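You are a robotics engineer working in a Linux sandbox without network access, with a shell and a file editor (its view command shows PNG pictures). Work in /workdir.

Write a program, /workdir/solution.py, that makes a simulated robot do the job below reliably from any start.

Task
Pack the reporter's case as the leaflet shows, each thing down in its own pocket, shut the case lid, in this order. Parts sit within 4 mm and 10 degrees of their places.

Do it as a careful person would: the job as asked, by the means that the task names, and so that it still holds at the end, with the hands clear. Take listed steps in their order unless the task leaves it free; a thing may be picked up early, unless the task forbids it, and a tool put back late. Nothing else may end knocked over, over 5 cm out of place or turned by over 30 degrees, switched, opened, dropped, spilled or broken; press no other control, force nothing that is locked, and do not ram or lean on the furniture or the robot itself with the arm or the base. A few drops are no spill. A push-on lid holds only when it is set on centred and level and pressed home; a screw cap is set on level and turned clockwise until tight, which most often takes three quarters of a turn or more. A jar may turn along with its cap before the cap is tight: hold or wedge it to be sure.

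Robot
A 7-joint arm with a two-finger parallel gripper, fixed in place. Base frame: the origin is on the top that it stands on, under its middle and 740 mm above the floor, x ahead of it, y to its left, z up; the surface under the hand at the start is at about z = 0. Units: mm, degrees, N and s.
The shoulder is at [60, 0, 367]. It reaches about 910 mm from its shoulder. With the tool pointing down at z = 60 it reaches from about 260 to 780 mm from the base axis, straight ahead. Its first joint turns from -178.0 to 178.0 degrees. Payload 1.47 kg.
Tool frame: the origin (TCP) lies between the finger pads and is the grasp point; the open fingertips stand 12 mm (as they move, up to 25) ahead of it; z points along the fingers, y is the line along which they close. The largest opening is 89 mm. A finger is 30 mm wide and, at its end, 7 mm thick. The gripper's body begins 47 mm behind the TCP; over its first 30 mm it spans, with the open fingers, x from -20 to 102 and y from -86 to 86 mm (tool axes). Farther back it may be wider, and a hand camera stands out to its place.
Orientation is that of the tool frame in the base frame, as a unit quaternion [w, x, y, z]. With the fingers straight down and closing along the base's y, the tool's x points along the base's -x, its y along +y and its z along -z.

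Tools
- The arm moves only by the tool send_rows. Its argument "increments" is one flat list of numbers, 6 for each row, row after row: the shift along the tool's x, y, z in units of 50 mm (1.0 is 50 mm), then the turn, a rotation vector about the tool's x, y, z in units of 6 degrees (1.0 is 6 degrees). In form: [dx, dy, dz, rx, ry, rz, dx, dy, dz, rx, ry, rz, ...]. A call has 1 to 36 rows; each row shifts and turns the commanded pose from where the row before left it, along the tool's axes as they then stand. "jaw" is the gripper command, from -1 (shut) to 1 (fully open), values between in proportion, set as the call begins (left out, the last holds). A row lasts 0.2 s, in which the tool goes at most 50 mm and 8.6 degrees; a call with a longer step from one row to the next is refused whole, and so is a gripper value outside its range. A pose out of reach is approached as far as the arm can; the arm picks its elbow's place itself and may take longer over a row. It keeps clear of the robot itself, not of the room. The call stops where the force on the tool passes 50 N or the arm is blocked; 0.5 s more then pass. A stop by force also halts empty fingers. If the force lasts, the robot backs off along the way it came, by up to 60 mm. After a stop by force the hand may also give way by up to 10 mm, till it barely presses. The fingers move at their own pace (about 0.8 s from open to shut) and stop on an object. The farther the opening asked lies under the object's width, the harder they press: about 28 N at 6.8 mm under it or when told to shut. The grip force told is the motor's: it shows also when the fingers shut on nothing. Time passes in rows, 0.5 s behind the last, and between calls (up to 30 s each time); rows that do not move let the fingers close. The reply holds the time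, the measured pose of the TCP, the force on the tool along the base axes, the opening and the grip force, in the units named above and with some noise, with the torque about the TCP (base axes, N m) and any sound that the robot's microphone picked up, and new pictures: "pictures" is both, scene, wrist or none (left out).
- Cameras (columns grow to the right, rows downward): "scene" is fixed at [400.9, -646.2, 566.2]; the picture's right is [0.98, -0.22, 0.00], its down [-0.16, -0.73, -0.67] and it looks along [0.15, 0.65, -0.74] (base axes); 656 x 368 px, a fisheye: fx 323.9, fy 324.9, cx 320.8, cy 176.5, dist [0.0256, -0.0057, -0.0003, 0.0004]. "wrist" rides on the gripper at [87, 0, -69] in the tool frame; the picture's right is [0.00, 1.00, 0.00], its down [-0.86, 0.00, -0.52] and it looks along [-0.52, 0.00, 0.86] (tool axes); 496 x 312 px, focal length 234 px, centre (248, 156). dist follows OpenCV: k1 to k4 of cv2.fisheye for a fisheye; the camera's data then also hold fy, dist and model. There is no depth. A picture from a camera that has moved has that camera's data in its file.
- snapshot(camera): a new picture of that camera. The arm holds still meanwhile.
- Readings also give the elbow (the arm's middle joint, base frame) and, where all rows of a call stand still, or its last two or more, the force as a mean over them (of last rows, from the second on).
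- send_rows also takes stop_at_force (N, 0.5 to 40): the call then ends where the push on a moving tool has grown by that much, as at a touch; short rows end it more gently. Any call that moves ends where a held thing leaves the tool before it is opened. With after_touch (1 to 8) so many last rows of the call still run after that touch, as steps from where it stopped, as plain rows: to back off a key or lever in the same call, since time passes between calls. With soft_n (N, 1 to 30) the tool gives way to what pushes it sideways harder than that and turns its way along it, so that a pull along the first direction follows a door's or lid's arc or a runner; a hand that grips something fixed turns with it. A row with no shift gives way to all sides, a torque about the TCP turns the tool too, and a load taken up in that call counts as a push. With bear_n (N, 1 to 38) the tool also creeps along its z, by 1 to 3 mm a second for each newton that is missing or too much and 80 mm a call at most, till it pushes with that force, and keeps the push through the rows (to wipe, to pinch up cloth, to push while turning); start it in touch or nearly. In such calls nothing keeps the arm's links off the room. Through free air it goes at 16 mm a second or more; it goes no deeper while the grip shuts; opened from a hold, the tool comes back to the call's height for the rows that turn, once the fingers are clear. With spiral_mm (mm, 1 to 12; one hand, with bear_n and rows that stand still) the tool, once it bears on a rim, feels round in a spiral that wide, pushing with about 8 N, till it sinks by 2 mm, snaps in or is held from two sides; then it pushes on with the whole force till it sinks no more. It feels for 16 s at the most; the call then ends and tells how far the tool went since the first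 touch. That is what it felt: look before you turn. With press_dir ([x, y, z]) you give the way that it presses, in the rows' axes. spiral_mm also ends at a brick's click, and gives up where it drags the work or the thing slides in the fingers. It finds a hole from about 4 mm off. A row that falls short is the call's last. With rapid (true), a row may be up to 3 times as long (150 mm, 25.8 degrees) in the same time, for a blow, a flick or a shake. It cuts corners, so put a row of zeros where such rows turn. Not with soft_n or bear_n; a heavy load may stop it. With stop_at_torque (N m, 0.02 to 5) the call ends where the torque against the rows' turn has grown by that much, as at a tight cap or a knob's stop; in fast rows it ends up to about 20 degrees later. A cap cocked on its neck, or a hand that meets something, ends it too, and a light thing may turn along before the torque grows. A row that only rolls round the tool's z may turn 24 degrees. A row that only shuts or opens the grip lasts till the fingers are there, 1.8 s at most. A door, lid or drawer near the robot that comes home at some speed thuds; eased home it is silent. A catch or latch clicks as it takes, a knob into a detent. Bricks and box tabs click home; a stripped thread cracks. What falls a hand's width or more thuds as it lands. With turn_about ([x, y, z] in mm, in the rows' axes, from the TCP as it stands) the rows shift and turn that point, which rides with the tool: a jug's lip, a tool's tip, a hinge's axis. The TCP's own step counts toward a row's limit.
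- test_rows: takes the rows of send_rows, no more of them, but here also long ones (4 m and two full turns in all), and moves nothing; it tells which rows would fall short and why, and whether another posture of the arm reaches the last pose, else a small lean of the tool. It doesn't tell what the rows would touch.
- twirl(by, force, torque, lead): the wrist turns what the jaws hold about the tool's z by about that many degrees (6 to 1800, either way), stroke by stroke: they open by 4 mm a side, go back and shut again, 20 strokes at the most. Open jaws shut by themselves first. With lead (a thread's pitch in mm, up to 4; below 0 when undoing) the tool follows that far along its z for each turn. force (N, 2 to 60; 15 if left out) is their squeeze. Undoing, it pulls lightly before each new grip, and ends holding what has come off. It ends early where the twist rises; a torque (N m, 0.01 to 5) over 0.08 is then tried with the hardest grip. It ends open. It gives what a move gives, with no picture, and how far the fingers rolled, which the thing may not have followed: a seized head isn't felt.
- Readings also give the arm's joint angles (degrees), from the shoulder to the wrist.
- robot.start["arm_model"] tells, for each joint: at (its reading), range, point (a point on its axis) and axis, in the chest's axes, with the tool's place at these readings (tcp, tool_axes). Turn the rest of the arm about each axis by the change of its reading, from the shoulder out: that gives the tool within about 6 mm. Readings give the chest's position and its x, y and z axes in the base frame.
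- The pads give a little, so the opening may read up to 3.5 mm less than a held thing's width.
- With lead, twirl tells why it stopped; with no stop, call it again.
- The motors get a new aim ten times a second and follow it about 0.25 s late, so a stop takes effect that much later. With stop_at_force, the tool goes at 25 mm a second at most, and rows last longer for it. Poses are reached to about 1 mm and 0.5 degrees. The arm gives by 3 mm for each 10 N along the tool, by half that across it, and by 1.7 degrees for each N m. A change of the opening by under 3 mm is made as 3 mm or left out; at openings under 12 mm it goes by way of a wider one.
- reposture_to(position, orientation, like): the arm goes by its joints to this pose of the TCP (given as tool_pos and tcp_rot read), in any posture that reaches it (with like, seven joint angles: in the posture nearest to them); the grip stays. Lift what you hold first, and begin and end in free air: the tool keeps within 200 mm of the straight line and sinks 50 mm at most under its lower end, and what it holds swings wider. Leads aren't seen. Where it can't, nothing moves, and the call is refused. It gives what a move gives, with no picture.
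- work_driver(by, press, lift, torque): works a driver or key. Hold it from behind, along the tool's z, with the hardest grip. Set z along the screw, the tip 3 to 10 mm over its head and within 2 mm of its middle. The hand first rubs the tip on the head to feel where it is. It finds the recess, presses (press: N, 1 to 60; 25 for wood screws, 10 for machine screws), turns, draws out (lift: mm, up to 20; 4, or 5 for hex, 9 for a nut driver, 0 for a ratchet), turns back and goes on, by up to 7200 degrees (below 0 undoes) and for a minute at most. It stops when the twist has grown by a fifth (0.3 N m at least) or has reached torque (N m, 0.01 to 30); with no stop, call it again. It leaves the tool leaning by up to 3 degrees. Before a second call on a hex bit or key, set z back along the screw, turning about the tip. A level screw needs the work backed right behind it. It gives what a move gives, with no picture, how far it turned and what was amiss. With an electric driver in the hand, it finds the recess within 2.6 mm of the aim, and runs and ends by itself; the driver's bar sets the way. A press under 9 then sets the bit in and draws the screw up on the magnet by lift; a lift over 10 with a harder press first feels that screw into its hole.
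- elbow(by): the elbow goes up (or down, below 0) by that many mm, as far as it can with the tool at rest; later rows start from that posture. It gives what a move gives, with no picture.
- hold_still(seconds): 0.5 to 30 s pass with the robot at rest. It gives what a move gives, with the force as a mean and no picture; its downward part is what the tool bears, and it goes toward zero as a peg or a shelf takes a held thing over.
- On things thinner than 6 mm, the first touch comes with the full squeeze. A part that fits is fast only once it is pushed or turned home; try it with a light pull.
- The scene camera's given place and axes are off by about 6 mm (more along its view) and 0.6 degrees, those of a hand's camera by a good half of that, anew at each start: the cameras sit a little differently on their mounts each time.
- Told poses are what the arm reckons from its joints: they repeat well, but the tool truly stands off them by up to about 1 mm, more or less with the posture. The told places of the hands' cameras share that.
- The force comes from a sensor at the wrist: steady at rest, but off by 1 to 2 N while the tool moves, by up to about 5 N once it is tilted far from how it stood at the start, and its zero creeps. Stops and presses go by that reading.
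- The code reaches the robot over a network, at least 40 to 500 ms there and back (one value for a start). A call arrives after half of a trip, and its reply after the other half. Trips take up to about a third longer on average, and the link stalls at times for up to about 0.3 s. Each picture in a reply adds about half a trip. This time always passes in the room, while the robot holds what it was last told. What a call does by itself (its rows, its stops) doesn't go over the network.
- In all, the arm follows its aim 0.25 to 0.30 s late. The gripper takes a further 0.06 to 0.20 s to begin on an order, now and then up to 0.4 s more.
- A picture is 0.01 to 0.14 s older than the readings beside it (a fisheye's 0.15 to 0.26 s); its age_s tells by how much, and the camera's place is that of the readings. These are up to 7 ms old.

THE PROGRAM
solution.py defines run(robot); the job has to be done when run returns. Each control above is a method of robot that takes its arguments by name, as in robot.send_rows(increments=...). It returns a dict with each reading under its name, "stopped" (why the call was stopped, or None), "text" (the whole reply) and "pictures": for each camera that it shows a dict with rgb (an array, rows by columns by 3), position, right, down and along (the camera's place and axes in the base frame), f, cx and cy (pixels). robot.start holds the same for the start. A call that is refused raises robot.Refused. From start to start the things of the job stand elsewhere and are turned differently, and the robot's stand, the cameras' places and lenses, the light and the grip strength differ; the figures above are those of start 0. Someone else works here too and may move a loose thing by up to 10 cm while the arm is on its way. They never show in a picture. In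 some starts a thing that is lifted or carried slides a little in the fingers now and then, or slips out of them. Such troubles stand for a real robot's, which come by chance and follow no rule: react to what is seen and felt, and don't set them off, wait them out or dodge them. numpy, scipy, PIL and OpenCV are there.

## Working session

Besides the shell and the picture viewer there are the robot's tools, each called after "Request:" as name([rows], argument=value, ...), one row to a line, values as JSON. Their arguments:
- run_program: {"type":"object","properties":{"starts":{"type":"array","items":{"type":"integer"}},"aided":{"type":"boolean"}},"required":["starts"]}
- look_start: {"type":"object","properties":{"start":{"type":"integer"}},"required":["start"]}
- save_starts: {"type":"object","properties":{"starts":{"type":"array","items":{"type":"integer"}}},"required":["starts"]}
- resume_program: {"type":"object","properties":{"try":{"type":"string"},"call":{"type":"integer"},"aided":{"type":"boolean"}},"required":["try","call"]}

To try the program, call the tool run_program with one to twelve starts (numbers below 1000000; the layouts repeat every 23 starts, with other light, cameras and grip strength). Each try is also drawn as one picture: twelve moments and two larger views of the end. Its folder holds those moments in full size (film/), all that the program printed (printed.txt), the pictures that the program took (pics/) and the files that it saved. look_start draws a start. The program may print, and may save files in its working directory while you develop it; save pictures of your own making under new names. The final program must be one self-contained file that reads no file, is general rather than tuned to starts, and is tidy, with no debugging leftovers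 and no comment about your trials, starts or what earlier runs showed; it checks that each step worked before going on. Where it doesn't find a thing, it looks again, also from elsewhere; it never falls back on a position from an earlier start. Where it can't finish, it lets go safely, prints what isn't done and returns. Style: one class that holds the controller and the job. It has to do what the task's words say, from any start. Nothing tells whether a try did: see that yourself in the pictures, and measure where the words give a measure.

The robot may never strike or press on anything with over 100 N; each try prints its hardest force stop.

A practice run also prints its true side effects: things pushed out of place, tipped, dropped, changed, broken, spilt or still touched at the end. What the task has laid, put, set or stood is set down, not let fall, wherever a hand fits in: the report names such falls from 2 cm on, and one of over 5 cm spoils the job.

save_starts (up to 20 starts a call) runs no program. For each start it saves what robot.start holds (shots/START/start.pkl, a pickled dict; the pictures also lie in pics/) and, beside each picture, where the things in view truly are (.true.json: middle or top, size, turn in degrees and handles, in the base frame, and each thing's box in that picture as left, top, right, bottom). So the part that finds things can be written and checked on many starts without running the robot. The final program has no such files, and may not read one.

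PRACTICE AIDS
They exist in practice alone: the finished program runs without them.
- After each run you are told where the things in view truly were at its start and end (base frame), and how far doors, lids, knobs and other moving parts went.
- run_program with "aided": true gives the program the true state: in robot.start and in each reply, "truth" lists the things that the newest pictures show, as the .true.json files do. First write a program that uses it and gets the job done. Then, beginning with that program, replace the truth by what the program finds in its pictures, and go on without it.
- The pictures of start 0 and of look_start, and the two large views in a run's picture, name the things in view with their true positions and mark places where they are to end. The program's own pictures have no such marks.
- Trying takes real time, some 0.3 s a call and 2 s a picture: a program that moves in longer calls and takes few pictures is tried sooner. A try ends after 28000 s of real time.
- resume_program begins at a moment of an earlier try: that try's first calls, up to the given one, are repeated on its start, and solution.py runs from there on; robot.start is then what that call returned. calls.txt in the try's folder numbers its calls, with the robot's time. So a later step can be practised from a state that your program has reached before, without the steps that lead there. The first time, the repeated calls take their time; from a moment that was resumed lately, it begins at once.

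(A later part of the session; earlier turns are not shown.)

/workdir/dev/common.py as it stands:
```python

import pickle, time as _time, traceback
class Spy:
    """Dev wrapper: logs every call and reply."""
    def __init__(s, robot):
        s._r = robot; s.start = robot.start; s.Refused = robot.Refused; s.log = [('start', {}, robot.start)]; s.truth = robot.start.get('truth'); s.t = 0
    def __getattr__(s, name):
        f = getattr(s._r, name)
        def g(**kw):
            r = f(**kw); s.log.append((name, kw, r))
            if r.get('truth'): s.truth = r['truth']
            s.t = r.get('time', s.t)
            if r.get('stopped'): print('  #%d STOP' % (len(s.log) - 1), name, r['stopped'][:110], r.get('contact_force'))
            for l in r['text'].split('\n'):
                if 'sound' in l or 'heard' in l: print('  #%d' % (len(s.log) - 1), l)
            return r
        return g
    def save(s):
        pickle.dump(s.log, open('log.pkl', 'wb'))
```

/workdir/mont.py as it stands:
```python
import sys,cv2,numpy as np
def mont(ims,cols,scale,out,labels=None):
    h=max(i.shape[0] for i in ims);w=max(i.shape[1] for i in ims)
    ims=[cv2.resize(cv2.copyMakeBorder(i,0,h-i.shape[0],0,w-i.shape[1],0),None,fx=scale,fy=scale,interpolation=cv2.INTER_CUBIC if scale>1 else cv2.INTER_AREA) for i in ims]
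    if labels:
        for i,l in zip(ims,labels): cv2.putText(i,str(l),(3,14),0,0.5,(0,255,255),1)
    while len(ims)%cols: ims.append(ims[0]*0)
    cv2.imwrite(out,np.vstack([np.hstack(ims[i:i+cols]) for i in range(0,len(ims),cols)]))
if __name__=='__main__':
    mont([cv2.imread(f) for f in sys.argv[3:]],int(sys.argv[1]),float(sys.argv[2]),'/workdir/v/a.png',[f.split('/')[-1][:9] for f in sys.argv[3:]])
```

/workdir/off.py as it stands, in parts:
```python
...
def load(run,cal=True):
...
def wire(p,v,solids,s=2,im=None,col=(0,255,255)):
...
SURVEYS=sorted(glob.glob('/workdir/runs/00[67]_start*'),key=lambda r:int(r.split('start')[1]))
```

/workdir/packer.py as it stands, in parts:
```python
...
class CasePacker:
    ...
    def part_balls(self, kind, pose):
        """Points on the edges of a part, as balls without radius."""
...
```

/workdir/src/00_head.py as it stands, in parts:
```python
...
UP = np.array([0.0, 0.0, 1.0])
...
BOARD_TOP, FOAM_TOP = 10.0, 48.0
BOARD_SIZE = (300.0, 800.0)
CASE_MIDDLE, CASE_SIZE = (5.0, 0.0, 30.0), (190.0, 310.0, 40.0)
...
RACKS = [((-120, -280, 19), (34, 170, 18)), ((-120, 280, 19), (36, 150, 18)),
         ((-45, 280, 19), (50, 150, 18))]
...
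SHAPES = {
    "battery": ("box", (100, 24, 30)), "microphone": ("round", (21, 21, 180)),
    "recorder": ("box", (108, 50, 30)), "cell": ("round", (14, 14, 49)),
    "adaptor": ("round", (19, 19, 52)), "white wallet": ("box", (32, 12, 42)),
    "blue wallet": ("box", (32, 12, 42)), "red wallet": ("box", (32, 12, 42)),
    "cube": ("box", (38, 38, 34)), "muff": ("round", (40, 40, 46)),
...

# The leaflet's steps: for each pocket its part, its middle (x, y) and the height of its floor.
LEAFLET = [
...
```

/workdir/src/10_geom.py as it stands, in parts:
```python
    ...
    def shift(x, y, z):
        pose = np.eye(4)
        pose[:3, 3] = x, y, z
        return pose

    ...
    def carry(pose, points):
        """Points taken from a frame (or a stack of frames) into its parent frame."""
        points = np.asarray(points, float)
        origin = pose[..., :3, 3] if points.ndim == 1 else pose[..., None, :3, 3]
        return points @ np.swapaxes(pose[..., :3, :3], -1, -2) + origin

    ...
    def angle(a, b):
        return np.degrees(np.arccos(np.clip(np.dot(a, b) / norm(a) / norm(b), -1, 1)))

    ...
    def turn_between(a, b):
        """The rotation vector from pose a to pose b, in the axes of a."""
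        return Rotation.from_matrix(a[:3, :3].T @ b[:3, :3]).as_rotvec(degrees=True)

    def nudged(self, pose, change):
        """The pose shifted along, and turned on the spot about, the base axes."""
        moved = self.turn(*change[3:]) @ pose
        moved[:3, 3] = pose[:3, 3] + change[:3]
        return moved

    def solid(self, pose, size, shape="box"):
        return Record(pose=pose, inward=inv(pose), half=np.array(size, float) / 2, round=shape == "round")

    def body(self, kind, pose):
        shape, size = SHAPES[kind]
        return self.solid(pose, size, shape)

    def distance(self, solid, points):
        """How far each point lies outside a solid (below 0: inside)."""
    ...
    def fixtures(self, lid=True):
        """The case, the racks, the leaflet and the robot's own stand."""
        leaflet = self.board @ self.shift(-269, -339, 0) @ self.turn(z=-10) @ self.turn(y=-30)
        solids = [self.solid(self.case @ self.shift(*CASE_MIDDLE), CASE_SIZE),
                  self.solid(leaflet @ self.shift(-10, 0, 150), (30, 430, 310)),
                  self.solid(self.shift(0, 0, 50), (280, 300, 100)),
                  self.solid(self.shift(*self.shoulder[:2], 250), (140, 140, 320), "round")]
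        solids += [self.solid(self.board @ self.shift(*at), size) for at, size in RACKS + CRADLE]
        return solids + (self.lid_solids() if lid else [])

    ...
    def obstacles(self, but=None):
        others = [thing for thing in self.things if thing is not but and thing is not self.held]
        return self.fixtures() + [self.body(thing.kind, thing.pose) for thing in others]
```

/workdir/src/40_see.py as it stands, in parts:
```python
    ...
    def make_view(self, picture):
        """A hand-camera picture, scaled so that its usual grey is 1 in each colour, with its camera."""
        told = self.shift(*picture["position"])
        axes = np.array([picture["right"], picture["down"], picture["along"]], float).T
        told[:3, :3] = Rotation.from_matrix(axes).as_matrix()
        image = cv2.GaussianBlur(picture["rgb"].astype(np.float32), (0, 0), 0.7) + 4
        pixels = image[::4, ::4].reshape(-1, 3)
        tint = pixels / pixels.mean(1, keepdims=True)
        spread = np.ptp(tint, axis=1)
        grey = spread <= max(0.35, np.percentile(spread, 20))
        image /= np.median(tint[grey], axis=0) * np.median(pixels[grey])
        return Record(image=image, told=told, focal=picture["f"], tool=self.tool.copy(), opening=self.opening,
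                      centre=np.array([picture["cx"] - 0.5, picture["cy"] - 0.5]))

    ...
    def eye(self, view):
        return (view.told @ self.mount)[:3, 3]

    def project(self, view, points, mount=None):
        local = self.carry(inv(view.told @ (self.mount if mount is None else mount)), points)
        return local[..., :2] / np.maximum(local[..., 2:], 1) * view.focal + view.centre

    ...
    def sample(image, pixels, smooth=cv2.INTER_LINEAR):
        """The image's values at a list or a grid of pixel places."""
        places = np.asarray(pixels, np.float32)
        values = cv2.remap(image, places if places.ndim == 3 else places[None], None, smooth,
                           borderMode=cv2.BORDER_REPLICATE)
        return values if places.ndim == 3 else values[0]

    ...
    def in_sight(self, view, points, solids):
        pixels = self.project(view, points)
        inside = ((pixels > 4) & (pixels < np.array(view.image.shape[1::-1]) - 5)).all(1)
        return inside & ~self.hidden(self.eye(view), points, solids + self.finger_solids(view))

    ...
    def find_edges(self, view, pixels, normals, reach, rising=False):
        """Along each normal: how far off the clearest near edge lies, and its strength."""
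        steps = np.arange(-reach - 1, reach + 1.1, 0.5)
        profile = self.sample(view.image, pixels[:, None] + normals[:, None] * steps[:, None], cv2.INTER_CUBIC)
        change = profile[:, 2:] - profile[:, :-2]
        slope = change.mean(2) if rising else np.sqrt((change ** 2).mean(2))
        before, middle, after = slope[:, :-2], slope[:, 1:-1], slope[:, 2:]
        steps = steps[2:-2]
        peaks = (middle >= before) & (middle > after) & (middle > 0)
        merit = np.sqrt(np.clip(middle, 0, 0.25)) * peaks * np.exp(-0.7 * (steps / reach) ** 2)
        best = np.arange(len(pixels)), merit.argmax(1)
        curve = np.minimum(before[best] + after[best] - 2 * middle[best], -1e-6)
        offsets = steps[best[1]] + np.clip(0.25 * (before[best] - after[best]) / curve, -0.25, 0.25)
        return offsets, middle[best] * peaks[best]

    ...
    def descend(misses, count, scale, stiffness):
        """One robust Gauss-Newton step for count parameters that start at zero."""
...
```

View /workdir/v/a.png

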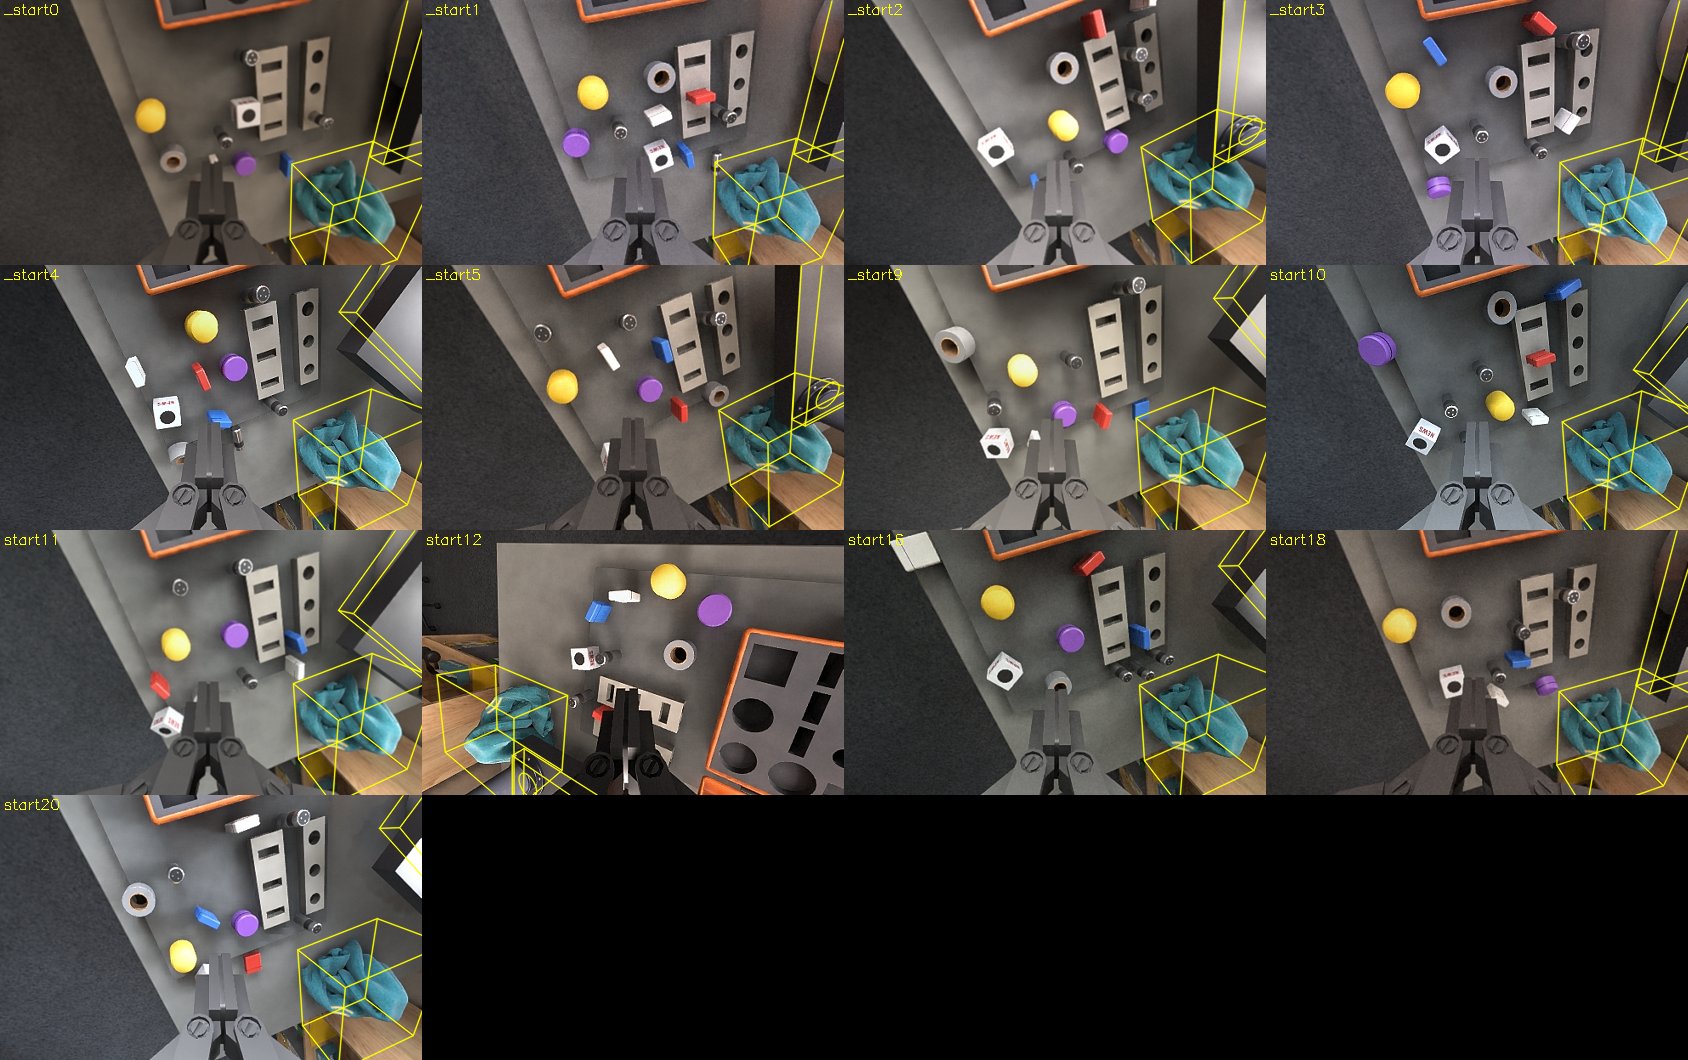

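```bash
cd /workdir; python3 - <<'E'
s=open('src/10_geom.py').read()
s=s.replace('''                  self.solid(self.shift(0, 0, 50), (280, 300, 100)),
''','''                  self.solid(self.board @ self.shift(-205, 600, 30), (210, 240, 60)),
                  self.solid(self.board @ self.shift(-205, 610, 70), (170, 170, 140), "round"),
                  self.solid(self.shift(-3, 45, 51), (286, 346, 102)),
                  self.solid(self.shift(-102, 174, 450), (60, 60, 700), "round"),
''').replace("the racks, the leaflet and the robot's own stand","the leaflet, the shirt on the table, the robot's stand and mast, and the racks")
open('src/10_geom.py','w').write(s)
s=open('src/00_head.py').read()
s=s.replace("BOARD_SIZE = (300.0, 800.0)","BOARD_SIZE = (314.0, 800.0)")
s=s.replace('''# The leaflet's steps''','''# The colour of each plain part, and the marks on the others as (tone, points in the part's frame).
PLAIN = {"battery": "teal", "white wallet": "white", "blue wallet": "blue", "red wallet": "red",
         "muff": "yellow", "pod": "purple"}
MARKS = {
    "recorder": [("red", [(42, 0, 15)]), ("light", [(22, 13, 15), (22, -13, 15), (-6, 13, 15), (-6, -13, 15)]),
                 ("dim", [(44, 16, 15), (44, -16, 15)])],
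    "microphone": [("dim", [(0, 0, z) for z in range(-78, 20, 16)]), ("grey", [(0, 0, 45), (0, 0, 75)])],
    "cell": [("green", [(0, 0, -17), (0, 0, -11), (0, 0, -5)])],
    "adaptor": [("grey", [(0, 0, -15), (0, 0, 0), (0, 0, 15)]), ("dim", [(0, 0, -8), (0, 0, 0), (0, 0, 8)])],
    "cube": [("white", [(x, y, 17) for x in (-14, 14) for y in (-14, 14)]), ("dim", [(0, 0, 17)])],
    "tape": [("light", [(17, 0, 12), (-17, 0, 12), (0, 17, 12), (0, -17, 12)]),
             ("core", [(7, 0, 12), (-7, 0, 12), (0, 7, 12), (0, -7, 12)])],
}
HUES = {"red": (2, 14), "yellow": (47, 18), "green": (128, 40), "teal": (186, 22), "blue": (217, 22),
        "purple": (275, 30), "core": (28, 25)}
SEARCH_ORDER = ["muff", "pod", "red wallet", "blue wallet", "battery", "recorder", "cell", "cube", "tape",
                "white wallet", "microphone", "adaptor"]

# The leaflet's steps''')
open('src/00_head.py','w').write(s)
s=open('src/40_see.py').read()
s=s.replace('''        profile = self.sample(view.image, pixels[:, None] + normals[:, None] * steps[:, None], cv2.INTER_CUBIC)
''','''        places, along = pixels[:, None] + normals[:, None] * steps[:, None], normals[:, None, ::-1] * (1, -1)
        profile = sum(self.sample(view.image, places + side * along, cv2.INTER_CUBIC) for side in (-1, 0, 1)) / 3
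''').replace('''        return Record(image=image, told=told, focal=picture["f"], tool=self.tool.copy(), opening=self.opening,
                      centre=np.array([picture["cx"] - 0.5, picture["cy"] - 0.5]))''','''        grain = np.median(np.abs(np.diff(image[::4], axis=1)))
        return Record(image=image, told=told, focal=picture["f"], tool=self.tool.copy(), opening=self.opening,
                      centre=np.array([picture["cx"] - 0.5, picture["cy"] - 0.5]),
                      faint=0.02 + 2 * grain, edges=None)''')
open('src/40_see.py','w').write(s)
E
cat > src/60_parts.py <<'E'
    # ------------------------------------------------------------------ finding the parts

    @staticmethod
    def tone(name, colours):
        """How well colours match a tone, from 0 to 1."""
        def ramp(value, low, high):
            return np.clip((value - low) / (high - low), 0, 1)

        red, green, blue = np.moveaxis(colours, -1, 0)
        bright = colours.max(-1)
        vivid = np.ptp(colours, axis=-1) / bright
        if name in HUES:
            hue, width = HUES[name]
            off = np.degrees(np.arctan2(np.sqrt(3) * (green - blue), 2 * red - green - blue)) - hue
            match = ramp(np.abs((off + 180) % 360 - 180), width, 0.6 * width) * ramp(vivid, 0.15, 0.35)
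            return np.maximum(match, ramp(bright, 0.8, 0.5)) if name == "core" else match * ramp(bright, 0.3, 0.5)
        level = {"white": ramp(bright, 1.2, 1.8), "light": ramp(bright, 0.9, 1.3), "dim": ramp(bright, 1.3, 0.8)}
        return ramp(vivid, 0.5, 0.3) * level.get(name, 1)

    @staticmethod
    def marks(kind):
        if kind in MARKS:
            return MARKS[kind]
        return [(PLAIN[kind], np.array(list(product((-0.27, 0.27), repeat=3))) * SHAPES[kind][1])]

    def outline(self, kind, poses, eye, spacing):
        """The edges that an eye sees of a part at each pose: points and directions in its frame, and weights."""
        shape, size = SHAPES[kind]
        half = np.array(size) / 2
        eyes = np.einsum("nij,ni->nj", poses[:, :3, :3], eye - poses[:, :3, 3])
        points, directions, weights = [], [], []

        def spread(length):
            count = int(np.clip(round(length / spacing), 1, 40 / spacing))
            return ((np.arange(count) + 0.5) / count - 0.5) * (length - 3)

        def add(point, direction, one_side, other_side):
            points.append(np.broadcast_to(point, eyes.shape))
            directions.append(direction)
            weights.append((one_side ^ other_side) + 0.4 * (one_side & other_side))

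        if shape == "box":
            for axis, one, other in product(range(3), (-1, 1), (-1, 1)):
                along, a, b = np.roll(np.eye(3), -axis, axis=0) * [[1], [one], [other]]
                for place in spread(size[axis]):
                    add((a + b) * half + place * along, along, eyes @ a > abs(a @ half), eyes @ b > abs(b @ half))
        else:
            for bearing in np.linspace(0, 2 * np.pi, max(8, int(2.5 * size[0] / spacing)), endpoint=False):
                out = np.array([np.cos(bearing), np.sin(bearing), 0])
                for end in (-UP, UP):
                    add((out + end) * half, np.cross(UP, out), eyes @ out > half[0], eyes @ end > half[2])
            away = np.hypot(eyes[:, 0], eyes[:, 1])
            for side in (-1, 1):
                bearing = np.arctan2(eyes[:, 1], eyes[:, 0]) + side * np.arccos(half[0] / np.maximum(away, half[0]))
                flank = half[0] * np.c_[np.cos(bearing), np.sin(bearing), 0 * bearing]
                for place in spread(size[2]):
                    add(flank + place * UP, UP, away > 0.25 * np.abs(eyes[:, 2]), False)
        return np.stack(points, 1), np.array(directions), np.stack(weights, 1)

    @staticmethod
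    def edge_maps(view):
        """For eight directions, how clearly an edge of that direction passes near each pixel."""
        if view.edges is None:
            dx, dy = (cv2.Sobel(view.image, -1, *order, scale=1 / 8) for order in ((1, 0), (0, 1)))
            whole = (dx ** 2 + dy ** 2).mean(2) + 1e-9
            maps = []
            for slant in np.arange(8) * np.pi / 8:
                part = ((dy * np.cos(slant) - dx * np.sin(slant)) ** 2).mean(2)
                clear = (part / (part + (2 * view.faint) ** 2) * (part / whole) ** 2).astype(np.float32)
                maps.append(cv2.GaussianBlur(clear, (0, 0), 0.8))
            view.edges = np.array(maps)
        return view.edges

    def pixel_index(self, view, pixels):
        column, row = np.moveaxis(np.clip(np.rint(pixels), 0, np.array(view.image.shape[1::-1]) - 1), -1, 0)
        return row.astype(int), column.astype(int)

    def colour_match(self, kind, poses, view):
        return np.mean([self.tone(name, view.image[self.pixel_index(view, self.project(view, self.carry(poses, at)))])
                        .mean(1) for name, at in self.marks(kind)], axis=0)

    def rough_match(self, kind, poses, views, seen):
        """How well each of many poses agrees with the colours and edges in the views that see it."""
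        total = np.zeros(len(poses))
        for view, visible in zip(views, seen):
            if not visible.any():
                continue
            points, directions, weights = self.outline(kind, poses[visible], self.eye(view), 12)
            pixels = self.project(view, self.carry(poses[visible], points))
            along = self.project(view, self.carry(poses[visible], points + directions)) - pixels
            slant = np.rint(np.arctan2(along[..., 1], along[..., 0]) * 8 / np.pi).astype(int) % 8
            edges = (self.edge_maps(view)[(slant, *self.pixel_index(view, pixels))] * weights).sum(1) / weights.sum(1)
            total[visible] += edges * (0.1 + 0.9 * self.colour_match(kind, poses[visible], view))
        return total / (np.sum(seen, axis=0) + 0.5)

    def edges_of(self, kind, pose, views, reach, solids):
        """For each view, the part's outline points in sight and the picture's edges next to them."""
        found = []
        for view in views:
            points, directions, weights = self.outline(kind, pose[None], self.eye(view), 3.5)
            seen = (weights[0] > 0) & self.in_sight(view, self.carry(pose, points[0]), solids)
            if seen.sum() < 4:
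                continue
            points = points[0][seen]
            pixels = self.project(view, self.carry(pose, points))
            along = self.project(view, self.carry(pose, points + 0.1 * directions[seen])) - pixels
            across = along[:, ::-1] * (-1, 1) / (norm(along, axis=1, keepdims=True) + 1e-9)
            offsets, strength = self.find_edges(view, pixels, across, reach)
            found.append(Record(view=view, points=points, across=across, offsets=offsets, weights=weights[0][seen],
                                edge=(pixels * across).sum(1) + offsets, share=weights[0][seen].sum() / weights.sum(),
                                trust=np.clip(strength / view.faint - 0.6, 0, 2) / 2))
        return found

    def fit_part(self, kind, pose, views, reaches, solids, freedom=np.eye(6), stiffness=0.3):
        """Moves a pose, within the freedom given, till the part's outline lies on the pictures' edges."""
        def misses(change):
            moved = self.nudged(pose, change @ freedom)
            return np.concatenate([((self.project(f.view, self.carry(moved, f.points)) * f.across).sum(1) - f.edge)
                                   * np.sqrt(f.trust * f.weights) for f in found])

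        for reach in reaches:
            found = self.edges_of(kind, pose, views, reach, solids)
            if found:
                pose = self.nudged(pose, self.descend(misses, len(freedom), 0.25 * reach, stiffness) @ freedom)
        return pose

    def match(self, kind, pose, views, solids):
        """How well a part at this pose explains the views (0 to 1), and how much of it they show."""
        found = self.edges_of(kind, pose, views, 2, solids)
        shown = sum(f.share for f in found)
        scores = [np.average(f.trust * np.exp(-0.5 * (f.offsets / 1.1) ** 2), weights=f.weights)
                  * (0.1 + 0.9 * self.colour_match(kind, pose[None], f.view)[0]) * f.share for f in found]
        return sum(scores) / max(shown, 1e-9), shown

    def rests(self, kind):
        """The ways a part can rest on a level surface, as (turn, headings to try)."""
        shape, size = SHAPES[kind]
        if shape == "round":
            lying = (self.turn(y=90), range(0, 360, 6 if size[2] > 100 else 15))
            return [lying] if size[2] > 100 else [(np.eye(4), [0]), lying]
        if size[0] > 60:
            return [(np.eye(4), range(0, 360, 6)), (self.turn(x=90), range(0, 360, 8))]
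        return [(turn, range(0, 180, 12)) for turn in (np.eye(4), self.turn(x=90), self.turn(y=90))]

    def half_height(self, kind, pose):
        shape, size = SHAPES[kind]
        lean = np.abs(pose[2, :3])
        return (lean @ size if shape == "box" else np.hypot(*lean[:2]) * size[0] + lean[2] * size[2]) / 2

    def levelled(self, kind, pose):
        """The pose turned on the spot into the nearest way of resting level."""
        up = pose[2, :3]
        if SHAPES[kind][0] == "round" and abs(up[2]) < 0.7:
            level = up * (1, 1, 0) / norm(up[:2])
        else:
            level = np.eye(3)[np.abs(up).argmax()] * np.sign(up)
        axis = np.cross(level, up)
        return pose @ self.turn(*axis / (norm(axis) + 1e-12) * self.angle(level, up))

    def near(self, point, solids, within=150):
        return [solid for solid in solids if self.distance(solid, point) < within]

    def measure(self, kind, pose, views, solids, reaches=(4, 3, 2, 2)):
        """The part's pose from a guess. Where it rests level on a known surface, that is used too."""
        solids = self.near(pose[:3, 3], solids)
        pose = self.fit_part(kind, pose, views, reaches, solids)
        score, shown = self.match(kind, pose, views, solids)
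        level = self.levelled(kind, pose)
        foot = level[2, 3] - self.half_height(kind, level)
        floor = min((0, BOARD_TOP, 14, 28, FOAM_TOP), key=lambda height: abs(height - foot))
        if norm(self.turn_between(pose, level)) < 10 and abs(foot - floor) < 4:
            level[2, 3] += floor - foot
            level = self.fit_part(kind, level, views, (2, 2), solids, np.eye(6)[[0, 1, 5]])
            level_score = self.match(kind, level, views, solids)[0]
            if level_score > 0.85 * score:
                return Record(kind=kind, pose=level, score=max(score, level_score), shown=shown, level=True)
        return Record(kind=kind, pose=pose, score=score, shown=shown, level=False)

    def spots(self, area):
        """Places where a part may rest within an area (x from, x to, y from, y to) of the board frame."""
        x, y = (values.ravel() for values in np.meshgrid(np.arange(*area[:2], 3.0), np.arange(*area[2:], 3.0)))
        beyond = np.maximum(np.abs(x) - BOARD_SIZE[0] / 2, np.abs(y) - BOARD_SIZE[1] / 2)
        spots = self.carry(self.board, np.c_[x, y, np.where(beyond > 5, 0, BOARD_TOP)])
        racks = [self.solid(self.board @ self.shift(*at), size) for at, size in RACKS]
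        on_rack = spots[np.min([self.distance(rack, spots + UP) for rack in racks], axis=0) < 0] + 18 * UP
        spots[self.distance(self.fixtures()[0], spots + UP) < 0, 2] = FOAM_TOP
        spots = np.vstack([spots, on_rack])
        return spots[np.min([self.distance(solid, spots + 25 * UP) for solid in self.fixtures()], axis=0) > 0]

    def guesses(self, kind, spots, seen, views):
        """Poses worth a closer fit for a kind of part, the best first."""
        name = PLAIN.get(kind) or {"cell": "green", "cube": "white"}.get(kind)
        cues = [self.tone(name, view.image) if name else self.edge_maps(view).mean(0) for view in views]
        cues = [cv2.GaussianBlur(cue.astype(np.float32), (0, 0), min(SHAPES[kind][1]) / 4.5) for cue in cues]
        poses, sights = [], []
        for turn, headings in self.rests(kind):
            middles = spots + UP * self.half_height(kind, turn)
            cue = sum(np.sqrt(cue[self.pixel_index(view, self.project(view, middles))]) * visible
                      for cue, view, visible in zip(cues, views, seen)) / (seen.sum(0) + 0.5)
            best = np.argsort(-cue)[:300 if name else 3000]
            turns = np.array([self.board @ self.turn(z=heading) @ turn for heading in headings])
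            some = np.repeat(turns, len(best), axis=0)
            some[:, :3, 3] = np.tile(middles[best], (len(turns), 1))
            visible = np.tile(seen[:, best], len(turns))
            colour = sum(self.colour_match(kind, some, view) * sees for view, sees in zip(views, visible))
            best = np.argsort(-colour / (visible.sum(0) + 0.5))[:2500 if name else 25000]
            poses.append(some[best])
            sights.append(visible[:, best])
        poses, sights = np.concatenate(poses), np.concatenate(sights, axis=1)
        tipped, index = self.tipped_over_edge(kind, poses)
        poses, sights = np.concatenate([poses, tipped]), np.concatenate([sights, sights[:, index]], axis=1)
        scores = self.rough_match(kind, poses, views, sights)
        while scores.max() > 0.08:
            pose = poses[scores.argmax()]
            yield pose
            alike = np.abs(poses[:, :3, 2] @ pose[:3, 2]) > 0.9
            scores[norm(poses[:, :3, 3] - pose[:3, 3], axis=1) < 12 * alike] = 0

    def tipped_over_edge(self, kind, poses):
        """The upright poses near the board's edge, tilted as if they hung over it, and their indices."""
        size = SHAPES[kind][1]
        places = self.carry(inv(self.board), poses[:, :3, 3])
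        tipped, indices = [poses[:0]], [np.zeros(0, int)]
        for axis, side, slope in product((0, 1), (-1, 1), (13, 26)):
            beyond = side * places[:, axis] - BOARD_SIZE[axis] / 2
            index = np.flatnonzero((beyond > -3) & (beyond < 25) & (poses[:, 2, 2] > 0.9) & (size[1] > 20))
            some = self.turn(*np.cross(UP, side * self.board[:3, axis]) * slope) @ poses[index]
            some[:, :3, 3] = poses[index, :3, 3]
            some[:, 2, 3] = size[2] / 2 + 7
            tipped.append(some)
            indices.append(index)
        return np.concatenate(tipped), np.concatenate(indices)

    def missing(self, kind):
        return (sum(pocket.kind == kind for pocket in self.pockets)
                - sum(thing.kind == kind for thing in self.things))

    def detect(self, views, area, kinds=SEARCH_ORDER):
        """Adds the parts of these kinds that are missing and that the views show within the area."""
        spots = self.spots(area)
        seen = np.array([self.in_sight(view, spots + 30 * UP, self.fixtures()) for view in views])
        for kind in kinds:
            free = seen.sum(0) >= 2
            for thing in self.things:
                free &= self.distance(self.body(thing.kind, thing.pose), spots + 8 * UP) > 3
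            if not self.missing(kind) or not free.any():
                continue
            fits = []
            for _, guess in zip(range(3 + 3 * self.missing(kind)), self.guesses(kind, spots[free], seen[:, free], views)):
                fits.append(self.measure(kind, guess, views, self.obstacles()))
            self.dbg[kind] = fits  # DEV
            for fit in sorted(fits, key=lambda fit: -fit.score * fit.shown / (fit.shown + 0.5)):
                inner = self.carry(fit.pose, 0.5 * self.part_balls(kind, np.eye(4))[:, :3])
                apart = all(self.distance(self.body(t.kind, t.pose), inner).min() > 0 for t in self.things)
                if self.missing(kind) and apart and fit.score > 0.3 and fit.shown > 1.0:
                    self.things.append(Record(kind=kind, pose=fit.pose, level=fit.level, views=list(views),
                                              pocket=None, grip=None))
                    fit.used = True  # DEV

E
cat >> src/00_head.py <<'E'
    dbg = {}  # DEV
E
cat > t_det.py <<'E'
from off import *
import sys
from multiprocessing import Pool
cv2.setNumThreads(1)
NAME={'field recorder':'recorder','interview microphone':'microphone','teal battery pack':'battery','green spare cell':'cell','barrel adaptor':'adaptor','red card wallet':'red wallet','blue card wallet':'blue wallet','white card wallet':'white wallet','gaffer tape roll':'tape','purple earphone pod':'pod','yellow wind muff':'muff','news cube':'cube'}
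RIGHT=['battery','recorder','cell','microphone']
def one(r):
    p,V,T=load(r);t0=time.time();out=[]
    side=lambda v:p.carry(inv(p.case),p.eye(v))[1]>0
    A=[v for v in V[4:] if not side(v)];B=[v for v in V[4:] if side(v)]
    p.detect(A,(-230,200,-480,-150),[k for k in SEARCH_ORDER if k in RIGHT]);p.detect(B,(-200,200,150,500),[k for k in SEARCH_ORDER if k not in RIGHT])
    s=r.split('_')[-1]+' %.0fs '%(time.time()-t0)
    for k in SEARCH_ORDER:
        tr=[np.array(t['centre']) for t in T if NAME.get(t['name'])==k]
        used=[f for f in p.dbg[k] if hasattr(f,'used')]
        rest=max([f.score for f in p.dbg[k] if all(norm(f.pose[:3,3]-u.pose[:3,3])>25 for u in used)]+[0])
        s+=k[:4]+':'
        for f in used:
            e=min([norm(f.pose[:3,3]-c) for c in tr]+[999])
            s+='%d%s%s,'%(f.score*100,'' if e<1.6 else '(E%.0f)'%e if e<25 else '(?)','' if f.level else 't%d'%p.angle(f.pose[:3,2],UP))
        s+=('MISS' if p.missing(k) else '')+'/%d '%(rest*100)
    pickle.dump([(t.kind,t.pose,t.level) for t in p.things],open(r+'/things.pkl','wb'))
    so=[p.body(t.kind,t.pose) for t in p.things]
    mont([wire(p,v,so,1.13) for v in A+B],3,1,r+'/det.png')
    return s
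if __name__=='__main__':
    R=[r for r in SURVEYS if len(sys.argv)<2 or r.split('start')[1] in sys.argv[1:]]
    with Pool(2) as P:
        for s in P.imap(one,R): print(s,flush=True)
E
export OMP_NUM_THREADS=1 OPENBLAS_NUM_THREADS=1; python3 t_det.py
```

```text
start0 21s muff:59(E4),/0 pod:79,/0 red :88,/0 blue:79,/0 batt:52,/0 reco:38(E4)t4,/19 cell:89,69,44,55(?),/35 cube:31(?)t92,/30 tape:83,/32 whit:86,/43 micr:65,/44 adap:63(?),59(?),64,/62 
start1 21s muff:46(E2),/0 pod:73(E2),/0 red :84,/0 blue:77,/0 batt:62,/24 reco:41(E2)t3,/25 cell:66,77,48,MISS/29 cube:30(?),/23 tape:79,/35 whit:81,/51 micr:52(E2),/31 adap:60,51,68(?),/61 
start2 19s muff:MISS/29 pod:85,/0 red :85,/13 blue:86,/0 batt:74,/38 reco:35,/18 cell:71,56(E4),67,62,/35 cube:38(?),/34 tape:88,/0 whit:44(?),/45 micr:58(E2),/39 adap:66,67,51,/59 
start3 19s muff:67(E4),/0 pod:77t32,/0 red :80,/24 blue:89,/0 batt:65,/0 reco:50(E5)t1,/22 cell:79,62,79,62,/50 cube:35(?)t88,/28 tape:87,/43 whit:87,/64 micr:MISS/29 adap:62,67,60,/58 
start4 20s muff:49(E2),/0 pod:76,/0 red :81,/0 blue:81,/0 batt:67(E3)t4,/0 reco:46(E3)t2,/19 cell:66,89,81,70,/46 cube:33(E9)t88,/34 tape:80t26,/0 whit:72,/50 micr:75(E2),/54 adap:58,66,51(?)t90,/61 
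start5 16s muff:61(E5)t6,/0 pod:78,/0 red :85,/0 blue:73,/0 batt:64,/0 reco:40(E4)t0,/17 cell:93,54,42,35,/19 cube:30(?),/29 tape:88,/0 whit:91,/53 micr:62(E2),/46 adap:76(E2)t3,50,74(?),/51 
start9 22s muff:39(E6)t5,/0 pod:74,/0 red :87,/0 blue:73,/0 batt:60,/22 reco:48(E6)t1,/24 cell:75,56,70,62,/40 cube:86t20,/32 tape:84(E2)t26,/31 whit:50(?),/50 micr:70(E2),/49 adap:66,58,70(?),/66 
start10 23s muff:80(E10),/0 pod:79t27,/0 red :91,/0 blue:67,/0 batt:60,/0 reco:43(E4)t3,/19 cell:71,39,53,31,/26 cube:90t22,/32 tape:76,/33 whit:89,/50 micr:33(?),/23 adap:67,65,66(?),/68 
start11 23s muff:50,/0 pod:75,/0 red :88,/28 blue:68,/0 batt:66,/0 reco:45(E4)t2,/16 cell:62,54,64,55,/30 cube:33(?)t93,/25 tape:89,/43 whit:65(?),/91 micr:64,/40 adap:51,61,60,/71 
start12 22s muff:35(E4),/0 pod:75,/0 red :84,/0 blue:84,/0 batt:62(E2),/0 reco:45(E3)t3,/17 cell:84,82,80,59,/48 cube:38(?),/34 tape:91,/35 whit:84,/54 micr:57(?),/44 adap:67,63,65,/56 
start16 23s muff:62(E2),/0 pod:81,/0 red :79,/0 blue:80,/0 batt:70,/0 reco:32,/19 cell:73,57,58,60,/31 cube:87,/31 tape:87,/34 whit:52(?)t92,/52 micr:35(?)t94,/33 adap:60,60,57,/64 
start18 22s muff:59(E4),/0 pod:72t34,/0 red :86,/0 blue:77,/0 batt:62,/0 reco:44(E5)t4,/17 cell:67(E2),66(E2),63,38,/35 cube:37(?)t95,/35 tape:87,/41 whit:86,/58 micr:61(E2),/43 adap:68(?),63,52,/82 
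start20 23s muff:55(E10),/0 pod:77,/0 red :83,/0 blue:84,/0 batt:76(E2),/0 reco:35(E5)t27,/17 cell:76,80,57,41,/36 cube:33(?),/29 tape:87,/37 whit:75,/50 micr:73(E2),/45 adap:65,60,70(?),/66 
```

```bash
cd /workdir && ls && wc -l src/* dev/* && cat build.sh
```

```text
__pycache__
build.sh
cam.py
dev
fitcase.py
mont.py
off.py
ortho.py
packer.py
pics
runs
shots
solution.py
src
start0
t_case.py
t_det.py
tr.py
v
   92 src/00_head.py
  100 src/10_geom.py
  106 src/20_arm.py
  106 src/30_move.py
  102 src/40_see.py
  143 src/50_case.py
  259 src/60_parts.py
   43 dev/base0.py
   11 dev/collect.py
   19 dev/common.py
  981 total
#!/bin/bash
# usage: build.sh [dev tail]   (no argument: final, DEV lines stripped)
cd /workdir
cat src/[0-8]*.py > packer.py
if [ -n "$1" ]; then cat packer.py dev/common.py "$1" > solution.py; else cat packer.py src/99_tail.py | grep -v '# DEV$' > solution.py; fi
python3 -m py_compile solution.py
```

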